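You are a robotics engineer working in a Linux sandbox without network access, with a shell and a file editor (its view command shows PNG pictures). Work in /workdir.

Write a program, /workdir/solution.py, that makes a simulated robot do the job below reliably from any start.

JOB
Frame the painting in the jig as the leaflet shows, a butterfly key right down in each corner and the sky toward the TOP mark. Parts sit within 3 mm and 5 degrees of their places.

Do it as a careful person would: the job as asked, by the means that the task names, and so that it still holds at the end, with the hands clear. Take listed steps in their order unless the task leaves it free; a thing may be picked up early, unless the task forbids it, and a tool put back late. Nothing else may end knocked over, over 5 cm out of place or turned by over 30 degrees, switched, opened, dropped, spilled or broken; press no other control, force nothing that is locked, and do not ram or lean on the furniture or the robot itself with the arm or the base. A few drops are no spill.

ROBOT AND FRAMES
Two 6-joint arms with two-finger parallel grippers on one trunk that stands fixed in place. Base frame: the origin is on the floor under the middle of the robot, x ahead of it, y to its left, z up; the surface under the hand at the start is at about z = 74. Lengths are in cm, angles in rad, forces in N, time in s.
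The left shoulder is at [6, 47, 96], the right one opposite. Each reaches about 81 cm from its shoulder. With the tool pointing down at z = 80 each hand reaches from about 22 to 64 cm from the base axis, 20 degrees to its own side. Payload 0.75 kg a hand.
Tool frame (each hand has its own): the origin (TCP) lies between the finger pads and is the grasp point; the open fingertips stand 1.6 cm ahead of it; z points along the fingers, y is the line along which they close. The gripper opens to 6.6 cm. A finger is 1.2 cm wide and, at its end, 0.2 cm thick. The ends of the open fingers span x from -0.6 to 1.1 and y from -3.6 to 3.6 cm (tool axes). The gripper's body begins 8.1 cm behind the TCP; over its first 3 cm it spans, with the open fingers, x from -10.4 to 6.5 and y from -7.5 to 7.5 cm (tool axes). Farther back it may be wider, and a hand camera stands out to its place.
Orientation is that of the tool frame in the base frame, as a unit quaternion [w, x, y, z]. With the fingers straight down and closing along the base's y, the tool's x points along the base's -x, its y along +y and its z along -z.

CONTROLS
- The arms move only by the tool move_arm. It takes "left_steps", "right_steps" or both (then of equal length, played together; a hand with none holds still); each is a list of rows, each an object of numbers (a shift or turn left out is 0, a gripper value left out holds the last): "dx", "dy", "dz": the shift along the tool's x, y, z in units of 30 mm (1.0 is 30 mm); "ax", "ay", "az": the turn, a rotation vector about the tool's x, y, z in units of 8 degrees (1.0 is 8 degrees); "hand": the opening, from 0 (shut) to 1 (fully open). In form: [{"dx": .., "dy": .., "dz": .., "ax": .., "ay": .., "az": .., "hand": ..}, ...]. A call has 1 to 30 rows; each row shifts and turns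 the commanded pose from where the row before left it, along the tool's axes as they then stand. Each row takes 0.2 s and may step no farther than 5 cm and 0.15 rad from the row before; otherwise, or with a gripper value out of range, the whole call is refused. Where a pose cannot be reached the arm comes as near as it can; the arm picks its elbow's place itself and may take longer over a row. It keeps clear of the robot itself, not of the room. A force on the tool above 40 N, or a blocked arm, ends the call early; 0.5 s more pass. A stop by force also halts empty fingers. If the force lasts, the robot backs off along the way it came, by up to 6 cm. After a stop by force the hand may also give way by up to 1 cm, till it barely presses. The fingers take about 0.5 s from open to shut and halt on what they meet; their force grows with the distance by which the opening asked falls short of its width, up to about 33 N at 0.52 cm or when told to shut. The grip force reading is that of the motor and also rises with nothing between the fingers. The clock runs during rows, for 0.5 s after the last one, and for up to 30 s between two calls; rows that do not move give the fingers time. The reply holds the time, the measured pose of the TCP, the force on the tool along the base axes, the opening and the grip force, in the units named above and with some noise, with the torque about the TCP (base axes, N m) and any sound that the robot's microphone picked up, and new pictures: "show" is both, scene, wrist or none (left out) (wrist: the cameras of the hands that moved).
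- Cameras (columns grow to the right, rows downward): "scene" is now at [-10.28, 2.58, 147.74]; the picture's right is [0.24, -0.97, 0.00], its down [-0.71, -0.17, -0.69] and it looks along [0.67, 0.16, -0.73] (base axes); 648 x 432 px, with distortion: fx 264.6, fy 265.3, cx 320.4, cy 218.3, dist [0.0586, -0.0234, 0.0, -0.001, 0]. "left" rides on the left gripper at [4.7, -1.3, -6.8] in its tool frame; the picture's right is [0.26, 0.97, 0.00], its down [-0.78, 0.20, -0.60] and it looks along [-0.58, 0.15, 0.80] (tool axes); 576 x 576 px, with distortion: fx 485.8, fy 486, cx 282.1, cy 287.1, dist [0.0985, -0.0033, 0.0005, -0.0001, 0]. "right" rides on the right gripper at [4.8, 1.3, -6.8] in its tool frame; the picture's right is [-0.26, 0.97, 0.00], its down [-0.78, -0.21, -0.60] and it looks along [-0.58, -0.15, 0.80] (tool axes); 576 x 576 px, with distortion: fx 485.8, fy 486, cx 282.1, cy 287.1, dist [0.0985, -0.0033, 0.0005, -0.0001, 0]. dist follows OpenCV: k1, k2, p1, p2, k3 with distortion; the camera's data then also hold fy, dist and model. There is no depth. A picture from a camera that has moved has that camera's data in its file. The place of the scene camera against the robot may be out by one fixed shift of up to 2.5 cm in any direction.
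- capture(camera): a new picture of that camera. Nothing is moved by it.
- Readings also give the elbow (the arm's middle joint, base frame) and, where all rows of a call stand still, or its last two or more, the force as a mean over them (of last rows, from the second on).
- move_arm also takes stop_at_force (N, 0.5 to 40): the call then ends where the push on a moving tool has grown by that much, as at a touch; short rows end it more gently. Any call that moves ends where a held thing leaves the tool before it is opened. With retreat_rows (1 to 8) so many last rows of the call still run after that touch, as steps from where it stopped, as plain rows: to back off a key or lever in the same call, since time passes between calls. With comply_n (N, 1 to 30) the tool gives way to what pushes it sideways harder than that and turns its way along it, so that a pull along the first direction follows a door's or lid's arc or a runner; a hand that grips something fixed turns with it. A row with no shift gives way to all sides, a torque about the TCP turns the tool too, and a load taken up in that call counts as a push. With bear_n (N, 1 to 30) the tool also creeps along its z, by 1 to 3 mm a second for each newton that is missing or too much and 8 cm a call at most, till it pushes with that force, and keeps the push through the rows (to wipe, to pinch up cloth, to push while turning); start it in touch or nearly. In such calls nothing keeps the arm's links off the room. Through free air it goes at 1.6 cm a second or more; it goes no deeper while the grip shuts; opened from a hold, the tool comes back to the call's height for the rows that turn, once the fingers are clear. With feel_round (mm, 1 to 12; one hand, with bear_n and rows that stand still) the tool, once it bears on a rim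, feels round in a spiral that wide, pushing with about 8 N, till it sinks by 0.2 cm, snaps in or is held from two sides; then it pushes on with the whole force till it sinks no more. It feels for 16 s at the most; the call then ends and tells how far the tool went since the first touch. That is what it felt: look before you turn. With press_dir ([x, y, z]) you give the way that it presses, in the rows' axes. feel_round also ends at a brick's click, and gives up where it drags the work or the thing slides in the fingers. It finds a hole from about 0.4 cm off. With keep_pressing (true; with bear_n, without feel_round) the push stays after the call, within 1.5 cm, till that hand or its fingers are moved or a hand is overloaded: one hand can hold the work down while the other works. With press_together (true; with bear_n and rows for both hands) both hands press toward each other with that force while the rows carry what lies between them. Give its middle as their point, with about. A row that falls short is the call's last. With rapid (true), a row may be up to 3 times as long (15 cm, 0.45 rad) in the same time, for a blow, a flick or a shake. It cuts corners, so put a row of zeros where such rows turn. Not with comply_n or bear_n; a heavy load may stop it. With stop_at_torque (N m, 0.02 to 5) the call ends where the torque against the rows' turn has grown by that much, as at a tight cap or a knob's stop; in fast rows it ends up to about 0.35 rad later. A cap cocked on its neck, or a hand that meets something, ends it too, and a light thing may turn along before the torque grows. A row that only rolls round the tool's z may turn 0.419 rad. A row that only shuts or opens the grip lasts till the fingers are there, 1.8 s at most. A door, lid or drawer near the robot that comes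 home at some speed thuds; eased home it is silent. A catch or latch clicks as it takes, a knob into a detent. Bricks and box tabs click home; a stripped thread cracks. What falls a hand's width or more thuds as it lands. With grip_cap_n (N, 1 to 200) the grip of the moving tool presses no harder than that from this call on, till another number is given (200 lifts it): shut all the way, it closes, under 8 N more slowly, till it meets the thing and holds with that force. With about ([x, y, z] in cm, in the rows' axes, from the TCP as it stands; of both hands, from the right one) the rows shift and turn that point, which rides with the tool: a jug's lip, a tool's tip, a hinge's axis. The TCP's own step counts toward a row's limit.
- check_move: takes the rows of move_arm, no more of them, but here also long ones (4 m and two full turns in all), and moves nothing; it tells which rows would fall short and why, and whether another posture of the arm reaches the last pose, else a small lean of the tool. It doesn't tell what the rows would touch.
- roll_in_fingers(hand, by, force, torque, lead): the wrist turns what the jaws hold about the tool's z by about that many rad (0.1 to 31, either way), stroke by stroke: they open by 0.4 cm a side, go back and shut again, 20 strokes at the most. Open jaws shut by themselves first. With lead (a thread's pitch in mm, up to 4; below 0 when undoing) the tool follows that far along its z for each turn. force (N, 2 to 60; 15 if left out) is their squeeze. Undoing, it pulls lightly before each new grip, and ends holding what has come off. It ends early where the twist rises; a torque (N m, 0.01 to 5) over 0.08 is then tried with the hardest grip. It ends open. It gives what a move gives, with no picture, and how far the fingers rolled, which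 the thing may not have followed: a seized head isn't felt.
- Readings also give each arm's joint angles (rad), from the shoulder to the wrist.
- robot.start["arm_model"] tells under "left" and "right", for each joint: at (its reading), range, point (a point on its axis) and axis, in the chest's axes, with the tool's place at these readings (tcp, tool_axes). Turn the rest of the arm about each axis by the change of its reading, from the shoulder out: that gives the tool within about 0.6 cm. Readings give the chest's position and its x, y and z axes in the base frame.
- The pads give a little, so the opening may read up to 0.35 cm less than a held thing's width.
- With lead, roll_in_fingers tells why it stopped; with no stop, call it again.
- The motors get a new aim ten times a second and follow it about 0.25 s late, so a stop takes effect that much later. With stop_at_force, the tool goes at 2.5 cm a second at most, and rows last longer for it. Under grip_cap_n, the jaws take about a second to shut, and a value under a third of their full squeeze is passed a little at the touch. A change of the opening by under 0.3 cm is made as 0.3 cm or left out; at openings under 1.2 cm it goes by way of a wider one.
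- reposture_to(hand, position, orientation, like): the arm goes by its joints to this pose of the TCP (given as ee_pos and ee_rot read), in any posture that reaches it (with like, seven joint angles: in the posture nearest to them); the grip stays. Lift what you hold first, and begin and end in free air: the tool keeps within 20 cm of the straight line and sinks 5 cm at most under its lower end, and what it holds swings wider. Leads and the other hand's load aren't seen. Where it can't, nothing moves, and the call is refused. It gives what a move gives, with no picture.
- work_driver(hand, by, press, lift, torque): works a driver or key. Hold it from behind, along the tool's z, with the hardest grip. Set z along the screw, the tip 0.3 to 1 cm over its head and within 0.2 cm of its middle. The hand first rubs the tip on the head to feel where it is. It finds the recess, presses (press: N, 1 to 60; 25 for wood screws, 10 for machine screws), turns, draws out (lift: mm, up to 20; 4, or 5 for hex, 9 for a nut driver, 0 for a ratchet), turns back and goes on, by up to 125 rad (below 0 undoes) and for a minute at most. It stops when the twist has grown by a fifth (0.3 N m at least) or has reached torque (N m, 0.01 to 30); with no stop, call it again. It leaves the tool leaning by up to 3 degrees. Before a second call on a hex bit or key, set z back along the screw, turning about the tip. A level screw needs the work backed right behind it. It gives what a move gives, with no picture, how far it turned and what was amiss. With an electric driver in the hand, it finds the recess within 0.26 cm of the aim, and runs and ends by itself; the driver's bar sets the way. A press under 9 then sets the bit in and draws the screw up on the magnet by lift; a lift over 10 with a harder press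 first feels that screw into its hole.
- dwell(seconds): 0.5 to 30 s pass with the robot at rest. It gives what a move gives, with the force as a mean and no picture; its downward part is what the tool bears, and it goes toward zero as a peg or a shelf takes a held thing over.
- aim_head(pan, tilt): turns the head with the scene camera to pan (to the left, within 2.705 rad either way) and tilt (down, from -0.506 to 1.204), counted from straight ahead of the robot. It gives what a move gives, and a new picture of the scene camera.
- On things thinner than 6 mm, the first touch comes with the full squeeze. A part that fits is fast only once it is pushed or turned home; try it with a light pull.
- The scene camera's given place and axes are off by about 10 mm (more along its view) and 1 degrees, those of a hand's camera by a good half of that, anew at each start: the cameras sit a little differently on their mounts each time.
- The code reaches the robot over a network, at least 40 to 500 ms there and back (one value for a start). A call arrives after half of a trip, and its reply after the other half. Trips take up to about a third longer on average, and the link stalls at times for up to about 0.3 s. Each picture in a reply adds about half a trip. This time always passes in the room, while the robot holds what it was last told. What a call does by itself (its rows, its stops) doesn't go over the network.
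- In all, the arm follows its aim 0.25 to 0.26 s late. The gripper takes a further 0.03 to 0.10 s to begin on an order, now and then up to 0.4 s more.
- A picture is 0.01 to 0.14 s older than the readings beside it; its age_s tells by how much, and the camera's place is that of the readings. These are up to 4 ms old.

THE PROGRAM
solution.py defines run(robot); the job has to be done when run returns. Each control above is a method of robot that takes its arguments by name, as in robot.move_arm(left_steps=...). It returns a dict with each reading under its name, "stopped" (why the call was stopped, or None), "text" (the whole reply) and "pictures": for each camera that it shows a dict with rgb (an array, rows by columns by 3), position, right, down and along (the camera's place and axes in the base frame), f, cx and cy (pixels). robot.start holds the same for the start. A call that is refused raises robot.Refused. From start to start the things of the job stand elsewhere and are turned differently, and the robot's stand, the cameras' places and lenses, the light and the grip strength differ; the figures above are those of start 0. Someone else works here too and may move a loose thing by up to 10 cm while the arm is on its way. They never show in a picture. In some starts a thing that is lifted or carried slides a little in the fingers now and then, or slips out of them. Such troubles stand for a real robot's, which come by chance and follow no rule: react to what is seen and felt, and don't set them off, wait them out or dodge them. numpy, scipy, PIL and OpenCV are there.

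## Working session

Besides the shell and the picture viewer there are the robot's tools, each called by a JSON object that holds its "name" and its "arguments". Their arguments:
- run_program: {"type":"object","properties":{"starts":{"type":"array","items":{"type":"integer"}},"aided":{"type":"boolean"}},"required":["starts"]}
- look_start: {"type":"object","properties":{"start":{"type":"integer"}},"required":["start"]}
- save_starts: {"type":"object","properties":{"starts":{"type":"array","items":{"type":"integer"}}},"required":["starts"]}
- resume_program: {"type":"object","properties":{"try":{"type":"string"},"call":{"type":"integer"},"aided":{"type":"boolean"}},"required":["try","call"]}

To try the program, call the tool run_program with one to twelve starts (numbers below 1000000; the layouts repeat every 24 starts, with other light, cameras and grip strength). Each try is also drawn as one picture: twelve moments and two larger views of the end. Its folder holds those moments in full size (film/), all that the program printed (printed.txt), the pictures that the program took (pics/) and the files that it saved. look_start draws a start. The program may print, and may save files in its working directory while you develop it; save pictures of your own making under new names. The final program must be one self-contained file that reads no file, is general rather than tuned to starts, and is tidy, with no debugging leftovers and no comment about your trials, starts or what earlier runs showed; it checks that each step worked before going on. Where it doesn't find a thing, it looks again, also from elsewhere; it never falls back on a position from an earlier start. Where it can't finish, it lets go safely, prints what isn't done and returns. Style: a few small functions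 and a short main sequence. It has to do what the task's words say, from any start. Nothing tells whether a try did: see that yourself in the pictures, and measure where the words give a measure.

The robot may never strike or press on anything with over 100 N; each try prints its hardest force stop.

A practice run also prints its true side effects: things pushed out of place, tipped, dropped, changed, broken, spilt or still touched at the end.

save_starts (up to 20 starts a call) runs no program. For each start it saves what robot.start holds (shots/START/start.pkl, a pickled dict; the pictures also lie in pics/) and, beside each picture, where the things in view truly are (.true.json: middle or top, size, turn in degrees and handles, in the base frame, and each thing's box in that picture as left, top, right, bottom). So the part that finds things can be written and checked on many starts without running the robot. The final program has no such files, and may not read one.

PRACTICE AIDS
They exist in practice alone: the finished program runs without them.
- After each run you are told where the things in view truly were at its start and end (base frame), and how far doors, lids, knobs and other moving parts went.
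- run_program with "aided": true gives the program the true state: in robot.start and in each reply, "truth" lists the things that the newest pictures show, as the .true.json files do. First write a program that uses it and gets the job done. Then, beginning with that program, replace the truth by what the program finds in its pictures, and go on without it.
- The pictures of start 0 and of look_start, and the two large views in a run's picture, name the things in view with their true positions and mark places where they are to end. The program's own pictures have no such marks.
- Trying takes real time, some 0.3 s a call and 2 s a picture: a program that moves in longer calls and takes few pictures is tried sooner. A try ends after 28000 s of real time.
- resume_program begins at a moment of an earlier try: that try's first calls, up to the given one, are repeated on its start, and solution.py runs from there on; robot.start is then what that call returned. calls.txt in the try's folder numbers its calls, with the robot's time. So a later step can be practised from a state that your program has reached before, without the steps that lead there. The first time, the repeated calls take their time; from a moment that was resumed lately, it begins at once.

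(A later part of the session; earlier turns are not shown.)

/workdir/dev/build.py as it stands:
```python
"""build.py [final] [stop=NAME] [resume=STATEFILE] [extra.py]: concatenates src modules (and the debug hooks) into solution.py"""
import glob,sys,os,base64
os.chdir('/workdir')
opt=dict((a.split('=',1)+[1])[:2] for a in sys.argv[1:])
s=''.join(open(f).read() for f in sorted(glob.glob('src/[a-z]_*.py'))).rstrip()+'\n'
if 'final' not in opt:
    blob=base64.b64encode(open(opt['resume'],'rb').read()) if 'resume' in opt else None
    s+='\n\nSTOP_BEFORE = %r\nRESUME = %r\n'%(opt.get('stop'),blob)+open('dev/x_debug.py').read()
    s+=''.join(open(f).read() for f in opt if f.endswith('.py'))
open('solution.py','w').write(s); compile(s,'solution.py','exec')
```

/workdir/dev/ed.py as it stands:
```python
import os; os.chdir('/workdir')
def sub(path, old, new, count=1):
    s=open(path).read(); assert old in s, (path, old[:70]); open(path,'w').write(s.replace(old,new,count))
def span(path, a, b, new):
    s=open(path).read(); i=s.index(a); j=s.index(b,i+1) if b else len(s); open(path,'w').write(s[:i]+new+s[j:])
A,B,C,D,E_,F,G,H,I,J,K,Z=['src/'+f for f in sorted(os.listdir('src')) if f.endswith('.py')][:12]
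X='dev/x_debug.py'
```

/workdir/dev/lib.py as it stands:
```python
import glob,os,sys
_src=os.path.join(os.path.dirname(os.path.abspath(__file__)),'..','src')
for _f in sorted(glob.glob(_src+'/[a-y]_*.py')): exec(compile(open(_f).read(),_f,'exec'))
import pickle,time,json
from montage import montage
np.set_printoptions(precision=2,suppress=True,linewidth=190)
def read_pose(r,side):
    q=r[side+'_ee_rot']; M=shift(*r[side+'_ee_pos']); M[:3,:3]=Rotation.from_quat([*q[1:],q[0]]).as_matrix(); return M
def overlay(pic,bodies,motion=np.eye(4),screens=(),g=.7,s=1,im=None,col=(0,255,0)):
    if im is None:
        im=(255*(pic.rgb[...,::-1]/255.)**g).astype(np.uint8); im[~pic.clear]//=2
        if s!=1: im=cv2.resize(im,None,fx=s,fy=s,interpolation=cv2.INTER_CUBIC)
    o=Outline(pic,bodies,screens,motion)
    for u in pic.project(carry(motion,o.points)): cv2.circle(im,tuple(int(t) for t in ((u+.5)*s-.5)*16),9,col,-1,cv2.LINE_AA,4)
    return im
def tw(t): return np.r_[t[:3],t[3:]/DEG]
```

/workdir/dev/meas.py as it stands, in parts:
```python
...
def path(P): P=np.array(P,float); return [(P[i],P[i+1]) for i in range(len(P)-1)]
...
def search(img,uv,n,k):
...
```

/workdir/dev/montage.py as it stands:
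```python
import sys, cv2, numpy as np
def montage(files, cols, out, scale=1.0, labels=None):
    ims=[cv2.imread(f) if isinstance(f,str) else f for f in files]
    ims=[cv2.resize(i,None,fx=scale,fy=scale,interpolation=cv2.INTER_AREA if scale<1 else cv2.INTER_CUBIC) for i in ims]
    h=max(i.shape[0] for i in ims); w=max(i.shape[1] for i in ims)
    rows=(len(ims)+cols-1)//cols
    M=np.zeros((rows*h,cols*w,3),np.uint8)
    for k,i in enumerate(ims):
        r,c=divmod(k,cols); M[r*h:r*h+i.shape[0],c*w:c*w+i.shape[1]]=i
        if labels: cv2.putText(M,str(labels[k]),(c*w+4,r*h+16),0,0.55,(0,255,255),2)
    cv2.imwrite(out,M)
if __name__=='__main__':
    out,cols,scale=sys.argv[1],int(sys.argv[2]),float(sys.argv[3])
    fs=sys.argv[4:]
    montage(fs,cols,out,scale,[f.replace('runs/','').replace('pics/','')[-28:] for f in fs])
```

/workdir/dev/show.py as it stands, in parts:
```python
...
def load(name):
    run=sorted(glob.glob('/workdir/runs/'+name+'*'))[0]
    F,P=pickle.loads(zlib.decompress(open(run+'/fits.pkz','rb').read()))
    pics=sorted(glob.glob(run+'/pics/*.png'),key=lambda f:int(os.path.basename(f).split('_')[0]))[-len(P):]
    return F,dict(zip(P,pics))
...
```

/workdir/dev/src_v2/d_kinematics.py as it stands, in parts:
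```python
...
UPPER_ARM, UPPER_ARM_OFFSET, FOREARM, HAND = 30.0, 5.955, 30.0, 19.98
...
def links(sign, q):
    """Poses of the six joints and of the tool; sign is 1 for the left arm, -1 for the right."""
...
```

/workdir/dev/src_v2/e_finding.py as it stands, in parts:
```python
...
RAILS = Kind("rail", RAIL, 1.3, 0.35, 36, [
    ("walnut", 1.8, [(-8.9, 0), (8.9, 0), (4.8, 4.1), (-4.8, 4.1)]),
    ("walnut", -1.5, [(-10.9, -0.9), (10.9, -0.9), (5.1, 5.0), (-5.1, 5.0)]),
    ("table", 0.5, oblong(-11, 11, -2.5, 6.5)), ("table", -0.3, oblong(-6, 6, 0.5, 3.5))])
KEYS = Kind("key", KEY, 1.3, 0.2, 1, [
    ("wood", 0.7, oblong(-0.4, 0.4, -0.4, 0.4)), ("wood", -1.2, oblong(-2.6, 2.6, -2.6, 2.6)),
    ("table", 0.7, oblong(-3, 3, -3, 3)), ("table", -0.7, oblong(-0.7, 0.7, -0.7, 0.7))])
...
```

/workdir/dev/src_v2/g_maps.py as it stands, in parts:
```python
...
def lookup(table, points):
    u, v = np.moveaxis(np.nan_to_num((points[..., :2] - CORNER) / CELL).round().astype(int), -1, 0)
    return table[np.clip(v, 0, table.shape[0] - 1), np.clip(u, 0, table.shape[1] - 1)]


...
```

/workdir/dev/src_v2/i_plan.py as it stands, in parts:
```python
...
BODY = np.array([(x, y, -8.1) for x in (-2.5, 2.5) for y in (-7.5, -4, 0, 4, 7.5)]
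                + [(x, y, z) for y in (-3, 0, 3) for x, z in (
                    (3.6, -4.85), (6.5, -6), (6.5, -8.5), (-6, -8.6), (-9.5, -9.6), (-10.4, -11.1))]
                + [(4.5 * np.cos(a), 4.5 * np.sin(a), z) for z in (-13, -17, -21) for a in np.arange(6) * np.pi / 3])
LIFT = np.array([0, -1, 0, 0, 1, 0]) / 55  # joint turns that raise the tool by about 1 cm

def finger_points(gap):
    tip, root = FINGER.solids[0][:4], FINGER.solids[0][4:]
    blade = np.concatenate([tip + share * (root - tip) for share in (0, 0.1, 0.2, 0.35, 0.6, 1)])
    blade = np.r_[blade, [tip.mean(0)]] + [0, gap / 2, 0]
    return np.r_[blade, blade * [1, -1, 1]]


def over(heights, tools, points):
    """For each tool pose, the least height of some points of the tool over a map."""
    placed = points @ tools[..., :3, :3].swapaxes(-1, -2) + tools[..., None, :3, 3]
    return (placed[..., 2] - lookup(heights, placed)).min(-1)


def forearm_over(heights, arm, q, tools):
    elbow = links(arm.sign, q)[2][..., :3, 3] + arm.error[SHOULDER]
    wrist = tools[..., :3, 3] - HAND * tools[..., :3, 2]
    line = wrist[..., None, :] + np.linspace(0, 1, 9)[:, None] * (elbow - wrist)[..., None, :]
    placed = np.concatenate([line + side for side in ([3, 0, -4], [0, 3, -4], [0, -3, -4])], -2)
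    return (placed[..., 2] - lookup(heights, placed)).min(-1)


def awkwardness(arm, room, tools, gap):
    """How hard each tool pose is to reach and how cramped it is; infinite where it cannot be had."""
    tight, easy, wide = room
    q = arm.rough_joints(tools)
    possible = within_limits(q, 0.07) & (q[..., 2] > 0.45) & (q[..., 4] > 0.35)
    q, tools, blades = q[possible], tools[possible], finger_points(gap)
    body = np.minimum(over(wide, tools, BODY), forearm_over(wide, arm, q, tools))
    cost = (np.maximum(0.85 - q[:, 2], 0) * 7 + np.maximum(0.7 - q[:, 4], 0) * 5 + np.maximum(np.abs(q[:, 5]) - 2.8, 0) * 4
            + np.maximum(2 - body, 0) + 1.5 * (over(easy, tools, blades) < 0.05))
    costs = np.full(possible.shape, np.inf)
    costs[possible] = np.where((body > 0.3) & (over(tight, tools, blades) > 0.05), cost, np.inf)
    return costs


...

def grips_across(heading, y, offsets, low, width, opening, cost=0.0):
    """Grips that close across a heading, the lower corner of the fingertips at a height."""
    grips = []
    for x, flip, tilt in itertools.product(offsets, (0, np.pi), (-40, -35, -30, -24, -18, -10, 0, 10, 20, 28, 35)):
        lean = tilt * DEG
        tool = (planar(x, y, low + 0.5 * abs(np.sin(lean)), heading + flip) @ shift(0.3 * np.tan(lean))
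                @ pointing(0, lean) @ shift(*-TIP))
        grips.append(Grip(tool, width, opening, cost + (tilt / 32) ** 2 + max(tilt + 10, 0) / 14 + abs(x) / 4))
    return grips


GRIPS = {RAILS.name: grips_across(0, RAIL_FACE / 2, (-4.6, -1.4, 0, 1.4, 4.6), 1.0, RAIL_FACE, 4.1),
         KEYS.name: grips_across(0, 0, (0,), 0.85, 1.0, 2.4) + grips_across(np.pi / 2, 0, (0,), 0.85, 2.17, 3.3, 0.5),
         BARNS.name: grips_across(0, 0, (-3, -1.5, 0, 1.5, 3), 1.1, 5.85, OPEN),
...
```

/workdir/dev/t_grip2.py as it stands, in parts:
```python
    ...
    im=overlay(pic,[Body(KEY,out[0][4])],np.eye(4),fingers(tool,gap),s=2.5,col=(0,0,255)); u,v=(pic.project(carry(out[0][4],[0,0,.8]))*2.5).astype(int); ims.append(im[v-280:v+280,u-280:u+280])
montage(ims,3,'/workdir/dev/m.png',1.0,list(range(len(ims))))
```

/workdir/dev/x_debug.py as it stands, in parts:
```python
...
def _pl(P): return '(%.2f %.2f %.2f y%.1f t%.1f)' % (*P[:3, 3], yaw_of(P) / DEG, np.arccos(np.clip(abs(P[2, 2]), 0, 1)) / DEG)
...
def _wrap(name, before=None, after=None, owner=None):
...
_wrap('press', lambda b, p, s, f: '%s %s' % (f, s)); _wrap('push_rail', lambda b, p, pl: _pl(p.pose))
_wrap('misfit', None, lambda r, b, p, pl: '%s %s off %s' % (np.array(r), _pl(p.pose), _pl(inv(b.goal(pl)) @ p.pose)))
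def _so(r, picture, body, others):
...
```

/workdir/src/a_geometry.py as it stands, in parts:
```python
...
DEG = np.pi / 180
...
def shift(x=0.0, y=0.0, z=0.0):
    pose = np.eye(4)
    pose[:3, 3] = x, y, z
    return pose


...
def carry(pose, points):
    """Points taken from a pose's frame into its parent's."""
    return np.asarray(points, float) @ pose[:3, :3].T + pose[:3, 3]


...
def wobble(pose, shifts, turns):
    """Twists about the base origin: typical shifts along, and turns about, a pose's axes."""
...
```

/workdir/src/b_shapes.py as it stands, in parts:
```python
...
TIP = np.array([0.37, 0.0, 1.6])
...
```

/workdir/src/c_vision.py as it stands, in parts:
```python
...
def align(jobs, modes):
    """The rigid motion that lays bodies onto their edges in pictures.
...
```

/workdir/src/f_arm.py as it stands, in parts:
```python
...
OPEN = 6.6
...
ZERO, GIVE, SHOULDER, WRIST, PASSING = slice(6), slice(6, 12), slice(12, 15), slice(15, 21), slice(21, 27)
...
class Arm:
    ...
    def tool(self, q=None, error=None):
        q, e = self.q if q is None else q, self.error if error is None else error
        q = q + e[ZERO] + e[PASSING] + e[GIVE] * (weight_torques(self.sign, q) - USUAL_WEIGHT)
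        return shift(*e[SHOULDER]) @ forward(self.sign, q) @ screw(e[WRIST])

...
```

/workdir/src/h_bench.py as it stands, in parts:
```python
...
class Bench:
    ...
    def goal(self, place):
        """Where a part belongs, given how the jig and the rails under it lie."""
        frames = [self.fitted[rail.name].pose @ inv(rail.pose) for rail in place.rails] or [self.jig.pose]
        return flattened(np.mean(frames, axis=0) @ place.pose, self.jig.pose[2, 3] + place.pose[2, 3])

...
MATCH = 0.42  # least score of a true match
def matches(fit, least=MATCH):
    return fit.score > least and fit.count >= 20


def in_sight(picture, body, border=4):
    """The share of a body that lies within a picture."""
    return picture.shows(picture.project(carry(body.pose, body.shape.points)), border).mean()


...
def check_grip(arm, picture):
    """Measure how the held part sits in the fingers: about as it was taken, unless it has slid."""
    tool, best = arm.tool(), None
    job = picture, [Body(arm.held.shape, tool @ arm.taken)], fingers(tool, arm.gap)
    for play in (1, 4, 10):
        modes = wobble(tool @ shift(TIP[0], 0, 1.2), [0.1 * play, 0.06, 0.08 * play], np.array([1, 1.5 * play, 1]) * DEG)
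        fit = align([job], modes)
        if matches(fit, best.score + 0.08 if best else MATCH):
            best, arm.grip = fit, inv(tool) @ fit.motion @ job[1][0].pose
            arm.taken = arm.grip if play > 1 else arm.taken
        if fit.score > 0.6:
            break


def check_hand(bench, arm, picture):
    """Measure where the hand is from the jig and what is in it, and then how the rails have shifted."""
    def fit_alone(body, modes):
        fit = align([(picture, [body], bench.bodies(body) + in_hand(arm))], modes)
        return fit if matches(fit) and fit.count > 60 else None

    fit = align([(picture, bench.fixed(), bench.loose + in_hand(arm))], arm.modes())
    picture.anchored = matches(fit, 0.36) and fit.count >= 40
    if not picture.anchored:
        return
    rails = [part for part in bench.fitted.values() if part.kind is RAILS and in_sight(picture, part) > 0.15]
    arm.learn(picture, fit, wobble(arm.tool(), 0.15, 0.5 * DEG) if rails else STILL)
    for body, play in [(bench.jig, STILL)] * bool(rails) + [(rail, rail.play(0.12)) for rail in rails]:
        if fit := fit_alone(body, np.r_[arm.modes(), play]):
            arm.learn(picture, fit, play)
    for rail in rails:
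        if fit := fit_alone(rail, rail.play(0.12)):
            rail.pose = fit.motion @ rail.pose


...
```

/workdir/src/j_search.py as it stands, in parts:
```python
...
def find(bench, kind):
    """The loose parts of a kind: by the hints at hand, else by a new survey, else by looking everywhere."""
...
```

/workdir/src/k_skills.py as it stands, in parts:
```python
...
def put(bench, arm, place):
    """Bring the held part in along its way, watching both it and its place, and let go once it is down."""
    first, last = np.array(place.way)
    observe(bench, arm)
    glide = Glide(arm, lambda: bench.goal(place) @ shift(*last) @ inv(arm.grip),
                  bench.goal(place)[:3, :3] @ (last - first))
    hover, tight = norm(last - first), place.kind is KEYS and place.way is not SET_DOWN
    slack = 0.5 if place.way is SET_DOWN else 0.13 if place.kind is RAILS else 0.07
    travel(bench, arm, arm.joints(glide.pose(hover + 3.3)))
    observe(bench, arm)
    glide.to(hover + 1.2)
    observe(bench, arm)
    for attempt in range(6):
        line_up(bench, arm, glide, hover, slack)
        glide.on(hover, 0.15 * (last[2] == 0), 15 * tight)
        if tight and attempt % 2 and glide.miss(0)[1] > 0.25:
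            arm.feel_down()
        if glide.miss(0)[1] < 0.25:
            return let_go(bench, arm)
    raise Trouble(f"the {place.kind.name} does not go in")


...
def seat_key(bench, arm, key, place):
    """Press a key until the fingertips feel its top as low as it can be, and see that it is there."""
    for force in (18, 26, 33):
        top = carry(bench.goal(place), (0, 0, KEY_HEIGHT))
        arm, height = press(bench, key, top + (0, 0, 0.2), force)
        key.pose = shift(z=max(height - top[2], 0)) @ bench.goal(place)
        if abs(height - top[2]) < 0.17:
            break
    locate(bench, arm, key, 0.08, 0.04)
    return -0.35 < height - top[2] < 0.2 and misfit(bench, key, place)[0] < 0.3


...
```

{"name": "run_program", "arguments": {"starts": [12]}}

```text
start 12: the program ran to its end; ended at 39 s after 380 calls; force stops 0; side effects: none; picture: runs/025_start12/film.png
truly, at the start (base frame, cm): walnut rail middle [30.1, 24.8, 74.9], turned 8.0 degrees; butterfly key middle [57.7, -1.5, 74.8], turned 54.0 degrees; walnut rail middle [29.5, 35.1, 74.9], turned 14.0 degrees; butterfly key middle [48.6, -18.4, 74.8], turned -110.0 degrees; walnut rail middle [36.3, 47.3, 74.9], turned 5.0 degrees; butterfly key middle [52.7, -7.0, 74.8], turned 71.0 degrees; walnut rail middle [49.0, 31.3, 74.9], turned -124.0 degrees; butterfly key middle [51.7, -26.0, 74.8], turned 60.0 degrees; barn panel middle [32.5, -25.0, 75.0], turned -44.0 degrees; spruce panel middle [34.6, -12.6, 75.0], turned -102.0 degrees; floor slat middle [30.7, 54.3, 74.7], turned -1.0 degrees; floor slat middle [30.7, 60.9, 74.7], turned 1.0 degrees; carrier end middle [46.0, 60.5, 81.5], turned -180.0 degrees; floor slat middle [30.7, 67.5, 74.7], turned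 0.0 degrees
truly, at the end (base frame, cm): walnut rail middle [30.1, 24.8, 74.9], turned 8.0 degrees; butterfly key middle [57.7, -1.5, 74.8], turned 54.0 degrees; walnut rail middle [29.5, 35.1, 74.9], turned 14.0 degrees; butterfly key middle [48.6, -18.4, 74.8], turned -110.0 degrees; walnut rail middle [36.3, 47.3, 74.9], turned 5.0 degrees; butterfly key middle [52.7, -7.0, 74.8], turned 71.0 degrees; walnut rail middle [49.0, 31.3, 74.9], turned -124.0 degrees; butterfly key middle [51.7, -26.0, 74.8], turned 60.0 degrees; barn panel middle [32.5, -25.0, 75.0], turned -44.0 degrees; spruce panel middle [34.6, -12.6, 75.0], turned -102.0 degrees; floor slat middle [30.7, 54.3, 74.7], turned -1.0 degrees; floor slat middle [30.7, 60.9, 74.7], turned 1.0 degrees; carrier end middle [46.0, 60.5, 81.5], turned -180.0 degrees; floor slat middle [30.7, 67.5, 74.7], turned 0.0 degrees
[ 1.24  0.96  0.91 -0.34  0.7  -2.44] every row is in reach
[ 1.24  1.03  0.92 -0.37  0.63 -2.4 ] every row is in reach
[ 1.24  1.1   0.9  -0.41  0.57 -2.36] every row is in reach
[ 1.16  0.47  1.9  -0.76  0.77 -1.18] every row is in reach
[ 1.16  0.56  1.9  -0.84  0.7  -1.07] right hand would fall short: row 15 (row 15: the arm would meet the robot's body; short by 1.6 cm and 0.07 rad; no clear posture reaches the last pose from here; it does with the tool turned by [-0.105, 0.227, -0.087] rad about the base axes)
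```

```bash
cd /workdir; cat > dev/t_short.py <<'E'
import sys; sys.path.insert(0,'/workdir/dev')
from lib import *
import re,collections
out=pickle.load(open('/workdir/runs/025_start12/short.pkl','rb'))
print(collections.Counter((s,re.sub(r'[-\d., \[\]]+',' ',t)[:90]) for s,q,t in out).most_common(12))
rows=[]
for s,q,t in out:
    sign=1 if s=='left' else -1; L=links(sign,q); tool=L[-1]
    bad='would fall short' in t and re.search(r'\b15\b',t.split('(')[0]) is not None
    pts=np.r_[carry(tool,BODY)]; wrist=L[3][:3,3]; el=L[2][:3,3]
    rows.append((min(pts[:,0].min(),wrist[0]-4),bad,s[0],tool[:3,3],wrist,pts[pts[:,0].argmin()],t[:0] if not bad else t[t.find('('):][:90]))
rows.sort(key=lambda r:r[0])
print(len(rows),sum(r[1] for r in rows))
for r in rows[:70]: print('%.1f %d'%r[:2],r[2],r[3].round(),r[4].round(),r[5].round())
print([ (round(r[0],1),r[2],r[3].round(),r[4].round(),r[6]) for r in rows[70:] if r[1]])
E
python3 dev/t_short.py
```

```text
[(('right', 'every row is in reach'), 245), (('left', 'every row is in reach'), 114), (('right', "right hand would fall short: row (row : the arm would meet the robot's body; short by cm a"), 15), (('left', "left hand would fall short: row (row : the arm would meet the robot's body; short by cm an"), 6)]
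380 21
5.0 0 r [22.  1. 94.] [  9.   4. 109.] [  5.   5. 107.]
5.1 0 r [ 20. -12.  93.] [  9. -15. 110.] [  5. -17. 108.]
5.7 0 r [20.  1. 86.] [ 12.  -0. 105.] [ 6.  2. 92.]
7.4 0 r [21.  1. 84.] [ 15.   4. 103.] [ 7.  4. 91.]
7.5 1 l [21. 11. 78.] [12. 13. 95.] [ 7. 13. 94.]
7.7 0 r [24.  5. 93.] [ 12.   1. 109.] [  8.  -0. 107.]
7.8 0 r [21.  3. 86.] [ 15.  -1. 105.] [ 8. -2. 93.]
8.0 1 l [23. 21. 80.] [13. 20. 97.] [ 8. 22. 84.]
8.1 0 r [ 21. -20.  89.] [ 14. -14. 107.] [  8. -13.  94.]
8.4 0 r [ 21. -14.  91.] [ 13. -23. 107.] [  8. -24. 105.]
8.6 1 r [ 24. -12.  78.] [ 13. -16.  94.] [  9. -14.  81.]
9.0 1 r [22. -5. 82.] [ 13. -11.  98.] [ 9. -9. 98.]
9.1 0 l [22. 12. 81.] [ 18.  14. 100.] [ 9. 14. 89.]
9.2 0 r [ 25. -19.  89.] [ 13. -23. 105.] [  9. -25. 103.]
9.4 0 r [21. -8. 88.] [ 20.  -7. 107.] [ 9. -6. 98.]
9.4 0 l [24.  2. 94.] [ 16.   4. 112.] [ 9.  2. 99.]
9.6 0 r [ 24. -20.  88.] [ 14. -14. 104.] [ 10. -15.  91.]
9.6 0 r [ 22. -24.  90.] [ 17. -30. 109.] [ 10. -22. 100.]
9.7 1 r [ 24. -23.  82.] [ 14. -23.  99.] [ 10. -25.  98.]
9.7 0 r [20. -8. 86.] [ 21. -10. 106.] [ 10. -10.  97.]
9.8 0 r [ 25. -18.  84.] [ 15. -15. 101.] [ 10. -16.  88.]
9.9 0 r [23.  4. 92.] [ 14.  11. 109.] [ 10.   9. 108.]
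10.2 0 r [24. -7. 85.] [ 15.   2. 100.] [10.  1. 99.]
10.7 0 r [ 27. -17.  87.] [ 15. -23. 102.] [ 11. -22. 100.]
10.7 0 r [ 20. -22.  84.] [ 22. -18. 103.] [ 11. -18.  96.]
10.9 0 r [23. -2. 89.] [ 20.   8. 106.] [11.  3. 97.]
11.1 0 r [25. -1. 93.] [ 15.  -8. 110.] [11. -7. 96.]
11.5 0 l [22. -7. 90.] [ 22.  -5. 109.] [ 12.  -4. 100.]
11.6 1 r [21. 12. 80.] [ 19.  10. 100.] [12.  5. 90.]
11.6 1 r [ 26. -10.  78.] [ 18. -11.  97.] [12. -9. 84.]
11.6 0 r [ 21. -18.  90.] [ 16. -27. 108.] [ 12. -20.  96.]
11.8 1 r [28. -3. 82.] [16. -7. 97.] [12. -8. 95.]
11.8 1 r [ 20. -22.  81.] [ 17. -21. 101.] [ 12. -21.  88.]
11.9 1 r [29. -2. 78.] [16. -3. 93.] [12. -3. 91.]
11.9 0 r [ 21. -19.  92.] [ 21. -19. 112.] [ 12. -25. 103.]
12.0 1 r [22.  3. 77.] [17.  6. 96.] [12.  5. 96.]
12.1 1 l [21. -1. 81.] [ 17.  -0. 100.] [12. -3. 87.]
12.2 0 r [ 22. -17.  93.] [ 17. -26. 110.] [ 12. -20.  99.]
12.3 0 l [21.  6. 82.] [ 24.   8. 102.] [12.  4. 94.]
12.6 0 r [21. 21. 85.] [ 19.   8. 100.] [13. 15. 89.]
12.7 0 l [24. 18. 91.] [ 23.  18. 111.] [ 13.  16. 102.]
12.9 1 r [ 21. -19.  77.] [ 18. -20.  97.] [ 13. -20.  85.]
13.0 0 l [23. 16. 84.] [ 21.  14. 104.] [13. 21. 94.]
13.0 0 r [20.  3. 94.] [ 19.   3. 114.] [ 13.   4. 102.]
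13.1 0 r [ 22. -16.  88.] [ 18. -23. 107.] [ 13. -16.  95.]
13.3 0 r [ 26. -12.  94.] [ 22. -19. 113.] [ 13. -12. 103.]
13.4 1 l [21. 21. 82.] [ 21.  22. 102.] [13. 22. 91.]
13.5 0 r [ 21. -17.  90.] [ 21. -30. 106.] [ 13. -24.  95.]
13.5 0 l [22.  1. 82.] [ 20.   1. 102.] [14. -0. 89.]
13.6 0 l [23. 10. 81.] [ 18.   9. 100.] [ 14.   8. 100.]
13.7 0 l [21. 14. 95.] [ 21.  18. 114.] [ 14.  13. 103.]
13.9 0 r [ 28. -16.  89.] [ 18. -13. 106.] [ 14. -14. 105.]
14.1 0 r [29. 17. 91.] [ 18.  10. 106.] [ 14.  12. 105.]
14.1 0 r [22. 15. 87.] [ 21.   2. 102.] [14.  9. 92.]
14.5 1 l [ 21. -14.  80.] [24. -9. 98.] [ 14. -17.  93.]
14.5 0 r [ 24. -21.  86.] [ 20. -13. 104.] [ 14. -19.  92.]
14.5 0 r [ 23. -25.  91.] [ 19. -21. 111.] [ 15. -27.  98.]
14.6 0 r [27.  5. 85.] [ 23.  -4. 102.] [15.  2. 93.]
14.6 0 l [23.  1. 84.] [ 21.   1. 104.] [15.  0. 91.]
14.7 0 r [22. -7. 94.] [ 20.  -7. 114.] [ 15.  -4. 102.]
14.7 0 l [22.  2. 92.] [ 23.   2. 112.] [ 15.   4. 100.]
14.8 1 l [22. 17. 77.] [22. 19. 97.] [15. 20. 85.]
14.8 0 l [22. -4. 83.] [ 24.  -4. 103.] [15. -4. 91.]
15.0 0 l [ 25. -13.  93.] [ 19.  -9. 112.] [ 15. -10. 112.]
15.1 0 r [20. -2. 93.] [ 25.   3. 111.] [ 15.   4. 101.]
15.2 0 l [28. 14. 92.] [ 20.  12. 110.] [ 15.  13. 109.]
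15.3 0 r [ 29. -16.  86.] [ 22. -13. 104.] [ 15. -14.  92.]
15.4 0 r [ 30. -24.  85.] [ 22. -26. 103.] [ 15. -26.  91.]
15.5 0 r [21.  9. 92.] [ 26.   1. 110.] [ 15.   3. 101.]
15.5 0 l [24.  3. 88.] [ 20.   3. 108.] [ 16.   4. 108.]
[(np.float64(15.6), 'r', array([28., 10., 78.]), array([20.,  1., 94.]), "(row 15: the arm would meet the robot's body; short by 2.7 cm and 0.105 rad; no clear post"), (np.float64(16.9), 'r', array([21., -6., 78.]), array([ 29., -13.,  95.]), "(row 15: the arm would meet the robot's body; short by 0.4 cm and 0.0 rad; no clear postur"), (np.float64(16.9), 'r', array([ 32., -12.,  79.]), array([ 22., -10.,  97.]), "(row 15: the arm would meet the robot's body; short by 0.6 cm and 0.035 rad; no clear post"), (np.float64(16.9), 'r', array([ 32., -12.,  75.]), array([ 22., -10.,  93.]), "(row 15: the arm would meet the robot's body; short by 1.6 cm and 0.07 rad; no clear postu"), (np.float64(16.9), 'r', array([ 32., -12.,  77.]), array([ 22., -10.,  95.]), "(row 15: the arm would meet the robot's body; short by 1.6 cm and 0.07 rad; no clear postu")]
```

```bash
cd /workdir; cat > dev/t_short.py <<'E'
import sys; sys.path.insert(0,'/workdir/dev')
from lib import *
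import re,collections
out=pickle.load(open('/workdir/runs/025_start12/short.pkl','rb'))
P=[];bad=[]
for s,q,t in out:
    sign=1 if s=='left' else -1; L=links(sign,q); tool=L[-1]
    bad.append('would fall short' in t); P.append(carry(tool,np.r_[BODY,finger_points(OPEN)]))
P=np.array(P);bad=np.array(bad)
res=[]
for X0 in np.arange(12,26,.5):
  for Z0 in np.arange(76,96,.5):
    hit=((P[...,0]<X0)&(P[...,2]<Z0)).any(1); res.append((3*(bad&~hit).sum()+(hit&~bad).sum(),X0,Z0,(bad&~hit).sum(),(hit&~bad).sum()))
for r in sorted(res)[:12]: print(r)
_,X0,Z0,*_=sorted(res)[0]
hit=((P[...,0]<X0)&(P[...,2]<Z0)).any(1)
for i in np.flatnonzero(bad): 
    k=np.maximum(P[i,:,0]-X0,P[i,:,2]-Z0).argmin(); print(hit[i],out[i][0],P[i,k],np.r_[BODY,finger_points(OPEN)][k],re.findall(r'short by ([\d.]+)',out[i][2]))
E
python3 dev/t_short.py
```

```text
(np.int64(4), np.float64(17.5), np.float64(84.0), np.int64(0), np.int64(4))
(np.int64(4), np.float64(17.5), np.float64(84.5), np.int64(0), np.int64(4))
(np.int64(5), np.float64(17.5), np.float64(83.5), np.int64(1), np.int64(2))
(np.int64(6), np.float64(17.0), np.float64(85.5), np.int64(0), np.int64(6))
(np.int64(7), np.float64(17.0), np.float64(84.0), np.int64(2), np.int64(1))
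(np.int64(7), np.float64(17.0), np.float64(85.0), np.int64(1), np.int64(4))
(np.int64(8), np.float64(17.0), np.float64(84.5), np.int64(2), np.int64(2))
(np.int64(8), np.float64(17.0), np.float64(86.0), np.int64(0), np.int64(8))
(np.int64(8), np.float64(17.5), np.float64(85.0), np.int64(0), np.int64(8))
(np.int64(8), np.float64(18.0), np.float64(84.0), np.int64(0), np.int64(8))
(np.int64(8), np.float64(18.0), np.float64(84.5), np.int64(0), np.int64(8))
(np.int64(9), np.float64(18.0), np.float64(85.0), np.int64(0), np.int64(9))
True right [ 16.9  -11.52  83.72] [-10.4   3.  -11.1] ['0.6']
True right [ 16.9  -11.52  81.72] [-10.4   3.  -11.1] ['1.6']
True right [ 16.9  -11.52  79.72] [-10.4   3.  -11.1] ['1.6']
True right [14.48 -3.85 82.81] [-9.5 -3.  -9.6] ['4.8']
True right [ 16.16 -25.32  82.07] [ 1.49 -4.8  -1.44] ['1.6']
True right [ 14.76 -22.5   82.07] [ 6.5  0.  -6. ] ['2.6']
True right [ 10.15 -13.82  80.16] [-9.5 -3.  -9.6] ['2.3']
True right [13.78 -0.13 79.28] [-10.4  -3.  -11.1] ['0.6']
True right [ 17.06 -21.3   82.35] [-1.92  5.7  -3.54] ['1.2']
True right [16.1   0.5  80.49] [-10.4  -3.  -11.1] ['2.7']
True right [13.01 -8.92 83.38] [-9.5 -3.  -9.6] ['2.8']
True right [15.4   4.05 78.67] [ 1.9   5.7  -3.47] ['4.9']
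True right [16.1  13.92 81.22] [-1.21 -4.8  -1.49] ['2.6']
True right [ 16.34 -12.48  83.21] [ 6.5 -3.  -6. ] ['0.8']
True right [17.07 -4.83 81.77] [ 1.49  4.8  -1.44] ['0.4']
True left [16.3  -1.65 81.08] [-1.21 -4.8  -1.49] ['2.1']
True left [12.51  9.44 79.99] [ 6.5 -3.  -6. ] ['3.5']
True left [16.62 18.82 80.69] [-1.92  5.7  -3.54] ['1.4']
True left [ 16.28 -11.56  81.31] [-1.21 -4.8  -1.49] ['2.1']
True left [16.72 21.42 82.64] [ 1.23  4.24 -0.17] ['0.8']
True left [ 9.53 22.48 83.3 ] [-9.5 -3.  -9.6] ['1.0']
```

```bash
cd /workdir; python3 - <<'E'
import sys; sys.path.insert(0,'dev')
from ed import *
span(I,"def forearm_over","def awkwardness",'''def arm_over(heights, arm, q, tools):
    """The least height of the forearm over a map, or the hand's distance from the robot's stand if that is less."""
    joints = links(arm.sign, q)
    elbow, wrist = joints[2][..., :3, 3] + arm.error[SHOULDER], tools[..., :3, 3] - HAND * tools[..., :3, 2]
    line = wrist[..., None, :] + np.linspace(0, 1, 9)[:, None] * (elbow - wrist)[..., None, :]
    forearm = np.concatenate([line + side for side in ([3, 0, -4], [0, 3, -4], [0, -3, -4])], -2)
    hand = carry_all(joints[-1], np.r_[BODY, finger_points(OPEN)[::3]])
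    return np.minimum((forearm[..., 2] - lookup(heights, forearm)).min(-1), (hand[..., ::2] - STAND).max(-1).min(-1))


''')
span(I,"def over(","def arm_over",'''def carry_all(poses, points):
    return points @ poses[..., :3, :3].swapaxes(-1, -2) + poses[..., None, :3, 3]


def over(heights, tools, points):
    """For each tool pose, the least height of some points of the tool over a map."""
    placed = carry_all(tools, points)
    return (placed[..., 2] - lookup(heights, placed)).min(-1)


''')
sub(I,"forearm_over(","arm_over(",5)
sub(I,"LIFT = np","STAND = np.array([18.0, 85.5])  # the robot keeps its hands ahead of this x or above this z\nLIFT = np")
sub(I,"def grips_across(heading, y, offsets, low, width, opening, cost=0.0):","TILTS = (-40, -35, -30, -24, -18, -10, 0, 10, 20, 28, 35)\n\n\ndef grips_across(heading, y, offsets, low, width, opening, tilts=TILTS, cost=0.0):")
sub(I,"(0, np.pi), (-40, -35, -30, -24, -18, -10, 0, 10, 20, 28, 35)):","(0, np.pi), tilts):")
sub(I,"grips_across(0, 0, (0,), 0.85, 1.0, 2.4) + grips_across(np.pi / 2, 0, (0,), 0.85, 2.17, 3.3, 0.5),","grips_across(0, 0, (0,), 0.85, 1.0, 2.4, TILTS[4:8])\n         + grips_across(np.pi / 2, 0, (0,), 0.85, 2.17, 3.3, cost=0.5),")
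span(H,"    for play in (1, 4, 10):","def check_hand",'''    for play in (1, 4, 10):
        modes = wobble(tool @ shift(TIP[0], 0, 1.2), [0.1 * play, 0.06, 0.08 * play],
                       np.array([play ** 0.5, 1.5 * play, play ** 0.5]) * DEG)
        fit = align([job], modes)
        if matches(fit, best.score + 0.05 if best else MATCH):
            best, arm.grip = fit, inv(tool) @ fit.motion @ job[1][0].pose
            arm.taken = arm.grip if play > 1 else arm.taken
        if fit.score > 0.65:
            break


''')
sub(H,"in_sight(picture, part) > 0.15]","in_sight(picture, part) > 0.08]")
sub(K,"0.13 if place.kind is RAILS else 0.07","0.08 if place.kind is KEYS else 0.13")
sub(K,"if abs(height - top[2]) < 0.17:","if -0.3 < height - top[2] < 0.17:")
sub(X,"_wrap('misfit', None, lambda r, b, p, pl: '%s %s off %s' % (np.array(r), _pl(p.pose), _pl(inv(b.goal(pl)) @ p.pose)))",
"""def _tr(p): return [(t['centre'], t['yaw'], t['tilt']) for t in (_ST.get('truth') or []) if norm(np.array(t['centre']) - carry(p.pose, p.shape.points.mean(0))) < 5 and t['name'][-3:] == p.kind.name[-3:]]
_wrap('misfit', None, lambda r, b, p, pl: '%s off %s %s' % (np.array(r), _pl(inv(b.goal(pl)) @ p.pose), _tr(p)))""")
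E
grep -n "'q'" dev/x_debug.py; python3 dev/build.py
```

```text
14:            if r.get('stopped') or 'short by' in r['text']: dbg('STOP', r.get('stopped'), [l for l in r['text'].split('\n') if not l.startswith(('left_', 'right_', 'chest', 'head', 'clock'))], _ST.get('q'))
```

{"name": "run_program", "arguments": {"starts": [0,1,7,10], "aided": true}}

```text
start 0: the program ran to its end; ended at 907 s after 482 calls; force stops 0; side effects: none; picture: runs/026_start0/film.png
truly, at the start (base frame, cm): walnut rail middle [42.6, 14.7, 74.9], turned 0.0 degrees; butterfly key middle [67.1, -17.8, 74.8], turned -158.0 degrees; walnut rail middle [45.8, 22.2, 74.9], turned 8.0 degrees; butterfly key middle [67.2, -22.9, 74.8], turned -89.0 degrees; walnut rail middle [43.6, 33.9, 74.9], turned 155.0 degrees; butterfly key middle [62.4, -32.1, 74.8], turned -107.0 degrees; walnut rail middle [62.1, 29.5, 74.9], turned -85.0 degrees; butterfly key middle [51.7, -38.0, 74.8], turned -20.0 degrees; barn panel middle [43.3, -30.9, 75.0], turned -162.0 degrees; spruce panel middle [49.5, -17.6, 75.0], turned -101.0 degrees; floor slat middle [45.7, 44.3, 74.7], turned -1.0 degrees; floor slat middle [45.7, 50.9, 74.7], turned 1.0 degrees; carrier end middle [61.0, 50.5, 81.5], turned -180.0 degrees; floor slat middle [45.7, 57.5, 74.7], turned 0.0 degrees
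truly, at the end (base frame, cm): walnut rail middle [62.2, -1.9, 76.1], turned 90.0 degrees; butterfly key middle [67.1, -17.8, 74.8], turned -158.0 degrees; walnut rail middle [48.2, -2.0, 76.1], turned -90.0 degrees; butterfly key middle [67.2, -22.9, 74.8], turned -89.0 degrees; walnut rail middle [55.3, -8.8, 76.1], turned 0.0 degrees; butterfly key middle [62.4, -32.1, 74.8], turned -107.0 degrees; walnut rail middle [55.2, 4.9, 76.1], turned -180.0 degrees; butterfly key middle [55.7, 35.3, 74.8], turned 46.0 degrees; barn panel middle [43.3, -30.9, 75.0], turned -162.0 degrees; spruce panel middle [49.5, -17.6, 75.0], turned -101.0 degrees; floor slat middle [45.7, 50.9, 74.7], turned 1.0 degrees; floor slat middle [45.7, 44.3, 74.7], turned -1.0 degrees; floor slat middle [45.7, 57.5, 74.7], turned 0.0 degrees; bit holder middle [41.7, 65.5, 74.8], turned 0.0 degrees; carrier end middle [61.0, 50.5, 81.5], turned -180.0 degrees; slotted stand middle [40.7, 80.6, 74.9], turned -90.0 degrees
right rail: the rail is not where it was
Stopped: the top right key could not be fitted

start 1: the program ran to its end; ended at 289 s after 149 calls; force stops 0; side effects: none; picture: runs/026_start1/film.png
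truly, at the start (base frame, cm): walnut rail middle [39.7, 13.6, 74.9], turned 14.0 degrees; butterfly key middle [67.0, -11.6, 74.8], turned -171.0 degrees; walnut rail middle [41.0, 22.2, 74.9], turned 4.0 degrees; butterfly key middle [57.9, -21.8, 74.8], turned 162.0 degrees; walnut rail middle [42.0, 30.6, 74.9], turned 168.0 degrees; butterfly key middle [53.0, -30.6, 74.8], turned 45.0 degrees; walnut rail middle [61.9, 20.2, 74.9], turned -119.0 degrees; butterfly key middle [42.8, -34.0, 74.8], turned 106.0 degrees; barn panel middle [35.7, -33.8, 75.0], turned -171.0 degrees; spruce panel middle [35.6, -19.1, 75.0], turned -90.0 degrees; floor slat middle [40.7, 44.3, 74.7], turned -1.0 degrees; carrier end middle [56.0, 50.5, 81.5], turned -180.0 degrees; floor slat middle [40.7, 50.9, 74.7], turned 1.0 degrees; floor slat middle [40.7, 57.5, 74.7], turned 0.0 degrees; soccer ball middle [79.3, 34.3, 84.2], turned -73.0 degrees
truly, at the end (base frame, cm): walnut rail middle [43.2, -2.6, 76.1], turned -90.0 degrees; butterfly key middle [67.0, -11.6, 74.8], turned -171.0 degrees; walnut rail middle [57.2, -2.6, 76.1], turned 90.0 degrees; butterfly key middle [57.9, -21.8, 74.8], turned 162.0 degrees; walnut rail middle [50.3, 4.8, 76.1], turned -180.0 degrees; butterfly key middle [53.0, -30.6, 74.8], turned 45.0 degrees; walnut rail middle [61.9, 20.2, 74.9], turned -119.0 degrees; butterfly key middle [42.8, -34.0, 74.8], turned 106.0 degrees; barn panel middle [35.7, -33.8, 75.0], turned -171.0 degrees; spruce panel middle [35.6, -19.1, 75.0], turned -90.0 degrees; floor slat middle [40.7, 50.9, 74.7], turned 1.0 degrees; floor slat middle [40.7, 44.3, 74.7], turned -1.0 degrees; floor slat middle [40.7, 57.5, 74.7], turned 0.0 degrees; bit holder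 middle [36.7, 65.5, 74.8], turned 0.0 degrees; handle key middle [38.1, 74.2, 77.3], turned 0.0 degrees; carrier end middle [56.0, 50.5, 81.5], turned -180.0 degrees
left rail: it does not sit right
right rail: no hand can get at the rail
right rail: no hand can get at the rail
right rail: no hand can get at the rail
right rail: no hand can get at the rail
right rail: no hand can get at the rail
right rail: no hand can get at the rail
right rail: no hand can get at the rail
right rail: no hand can get at the rail
right rail: no hand can get at the rail
right rail: no hand can get at the rail
right rail: no hand can get at the rail
right rail: no hand can get at the rail
Stopped: the right rail could not be fitted

start 7: the program ran to its end; ended at 614 s after 306 calls; force stops 0; side effects: none; picture: runs/026_start7/film.png
truly, at the start (base frame, cm): walnut rail middle [32.6, 9.9, 74.9], turned -5.0 degrees; butterfly key middle [52.1, -21.3, 74.8], turned -116.0 degrees; walnut rail middle [34.2, 18.1, 74.9], turned -4.0 degrees; butterfly key middle [47.0, -34.8, 74.8], turned -160.0 degrees; walnut rail middle [37.5, 30.1, 74.9], turned -3.0 degrees; butterfly key middle [51.6, -37.6, 74.8], turned -91.0 degrees; walnut rail middle [51.4, 20.6, 74.9], turned 89.0 degrees; butterfly key middle [45.7, -40.5, 74.8], turned -23.0 degrees; barn panel middle [28.9, -30.4, 75.0], turned 7.0 degrees; spruce panel middle [42.2, -26.6, 75.0], turned 104.0 degrees; floor slat middle [35.7, 39.3, 74.7], turned -1.0 degrees; carrier end middle [51.0, 45.5, 81.5], turned -180.0 degrees; floor slat middle [35.7, 45.9, 74.7], turned 1.0 degrees; soccer ball middle [65.0, 40.4, 84.2], turned -107.0 degrees; floor slat middle [35.7, 52.5, 74.7], turned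 0.0 degrees; blue bench tray middle [66.5, 37.4, 75.1], turned -96.0 degrees
truly, at the end (base frame, cm): walnut rail middle [45.2, 0.0, 76.1], turned 180.0 degrees; butterfly key middle [52.1, -21.3, 74.8], turned -116.0 degrees; walnut rail middle [52.2, -6.9, 76.1], turned 90.0 degrees; butterfly key middle [52.9, -14.5, 76.6], turned -133.0 degrees; walnut rail middle [45.3, -13.8, 76.1], turned -1.0 degrees; butterfly key middle [37.7, -14.4, 76.6], turned 136.0 degrees; walnut rail middle [38.3, -6.8, 76.1], turned -90.0 degrees; butterfly key middle [52.8, 0.7, 76.6], turned 135.0 degrees; barn panel middle [28.9, -30.4, 75.0], turned 7.0 degrees; spruce panel middle [42.2, -26.6, 75.0], turned 104.0 degrees; floor slat middle [35.7, 52.5, 74.7], turned 0.0 degrees; floor slat middle [35.7, 45.9, 74.7], turned 1.0 degrees; bit holder middle [31.7, 60.5, 74.8], turned 0.0 degrees; floor slat middle [35.7, 39.3, 74.7], turned -1.0 degrees; handle key middle [33.1, 69.2, 77.3], turned 0.0 degrees; carrier end middle [51.0, 45.5, 81.5], turned -180.0 degrees
bottom left key: no hand can get at the key
bottom left key: no hand can get at the key
bottom left key: no hand can get at the key
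bottom left key: no hand can get at the key
bottom left key: no hand can get at the key
bottom left key: no hand can get at the key
bottom left key: no hand can get at the key
bottom left key: no hand can get at the key
bottom left key: no hand can get at the key
bottom left key: no hand can get at the key
bottom left key: no hand can get at the key
bottom left key: no hand can get at the key
Stopped: the bottom left key could not be fitted

start 10: the program ran to its end; ended at 249 s after 112 calls; force stops 0; side effects: none; picture: runs/026_start10/film.png
truly, at the start (base frame, cm): walnut rail middle [35.3, 3.6, 74.9], turned -3.0 degrees; butterfly key middle [63.1, -24.1, 74.8], turned -150.0 degrees; walnut rail middle [37.3, 14.1, 74.9], turned 0.0 degrees; butterfly key middle [45.0, -31.9, 74.8], turned 163.0 degrees; walnut rail middle [35.3, 24.6, 74.9], turned -18.0 degrees; butterfly key middle [51.8, -44.0, 74.8], turned -112.0 degrees; walnut rail middle [55.3, 20.0, 74.9], turned -80.0 degrees; butterfly key middle [59.5, -45.7, 74.8], turned -119.0 degrees; barn panel middle [36.8, -43.6, 75.0], turned -173.0 degrees; spruce panel middle [32.9, -30.4, 75.0], turned -115.0 degrees; floor slat middle [35.7, 34.3, 74.7], turned -1.0 degrees; floor slat middle [35.7, 40.9, 74.7], turned 1.0 degrees; carrier end middle [51.0, 40.5, 81.5], turned -180.0 degrees
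truly, at the end (base frame, cm): walnut rail middle [52.2, -12.1, 76.1], turned 90.0 degrees; butterfly key middle [63.1, -24.1, 74.8], turned -150.0 degrees; walnut rail middle [38.3, -12.0, 76.1], turned -90.0 degrees; butterfly key middle [45.0, -31.9, 74.8], turned 163.0 degrees; walnut rail middle [45.3, -5.1, 76.1], turned 180.0 degrees; butterfly key middle [51.8, -44.0, 74.8], turned -112.0 degrees; walnut rail middle [55.3, 20.0, 74.9], turned -80.0 degrees; butterfly key middle [59.5, -45.7, 74.8], turned -119.0 degrees; barn panel middle [36.8, -43.6, 75.0], turned -173.0 degrees; spruce panel middle [32.9, -30.4, 75.0], turned -115.0 degrees; bit holder middle [31.7, 55.5, 74.8], turned 0.0 degrees; handle key middle [33.1, 64.2, 77.3], turned 0.0 degrees; floor slat middle [35.7, 47.5, 74.7], turned 0.0 degrees; floor slat middle [35.7, 40.9, 74.7], turned 1.0 degrees; floor slat middle [35.7, 34.3, 74.7], turned -1.0 degrees; slotted stand middle [30.7, 70.6, 74.9], turned -90.0 degrees
right rail: no hand can get at the rail
right rail: no hand can get at the rail
right rail: no hand can get at the rail
right rail: no hand can get at the rail
right rail: no hand can get at the rail
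right rail: no hand can get at the rail
right rail: no hand can get at the rail
right rail: no hand can get at the rail
right rail: no hand can get at the rail
right rail: no hand can get at the rail
right rail: no hand can get at the rail
right rail: no hand can get at the rail
Stopped: the right rail could not be fitted
```

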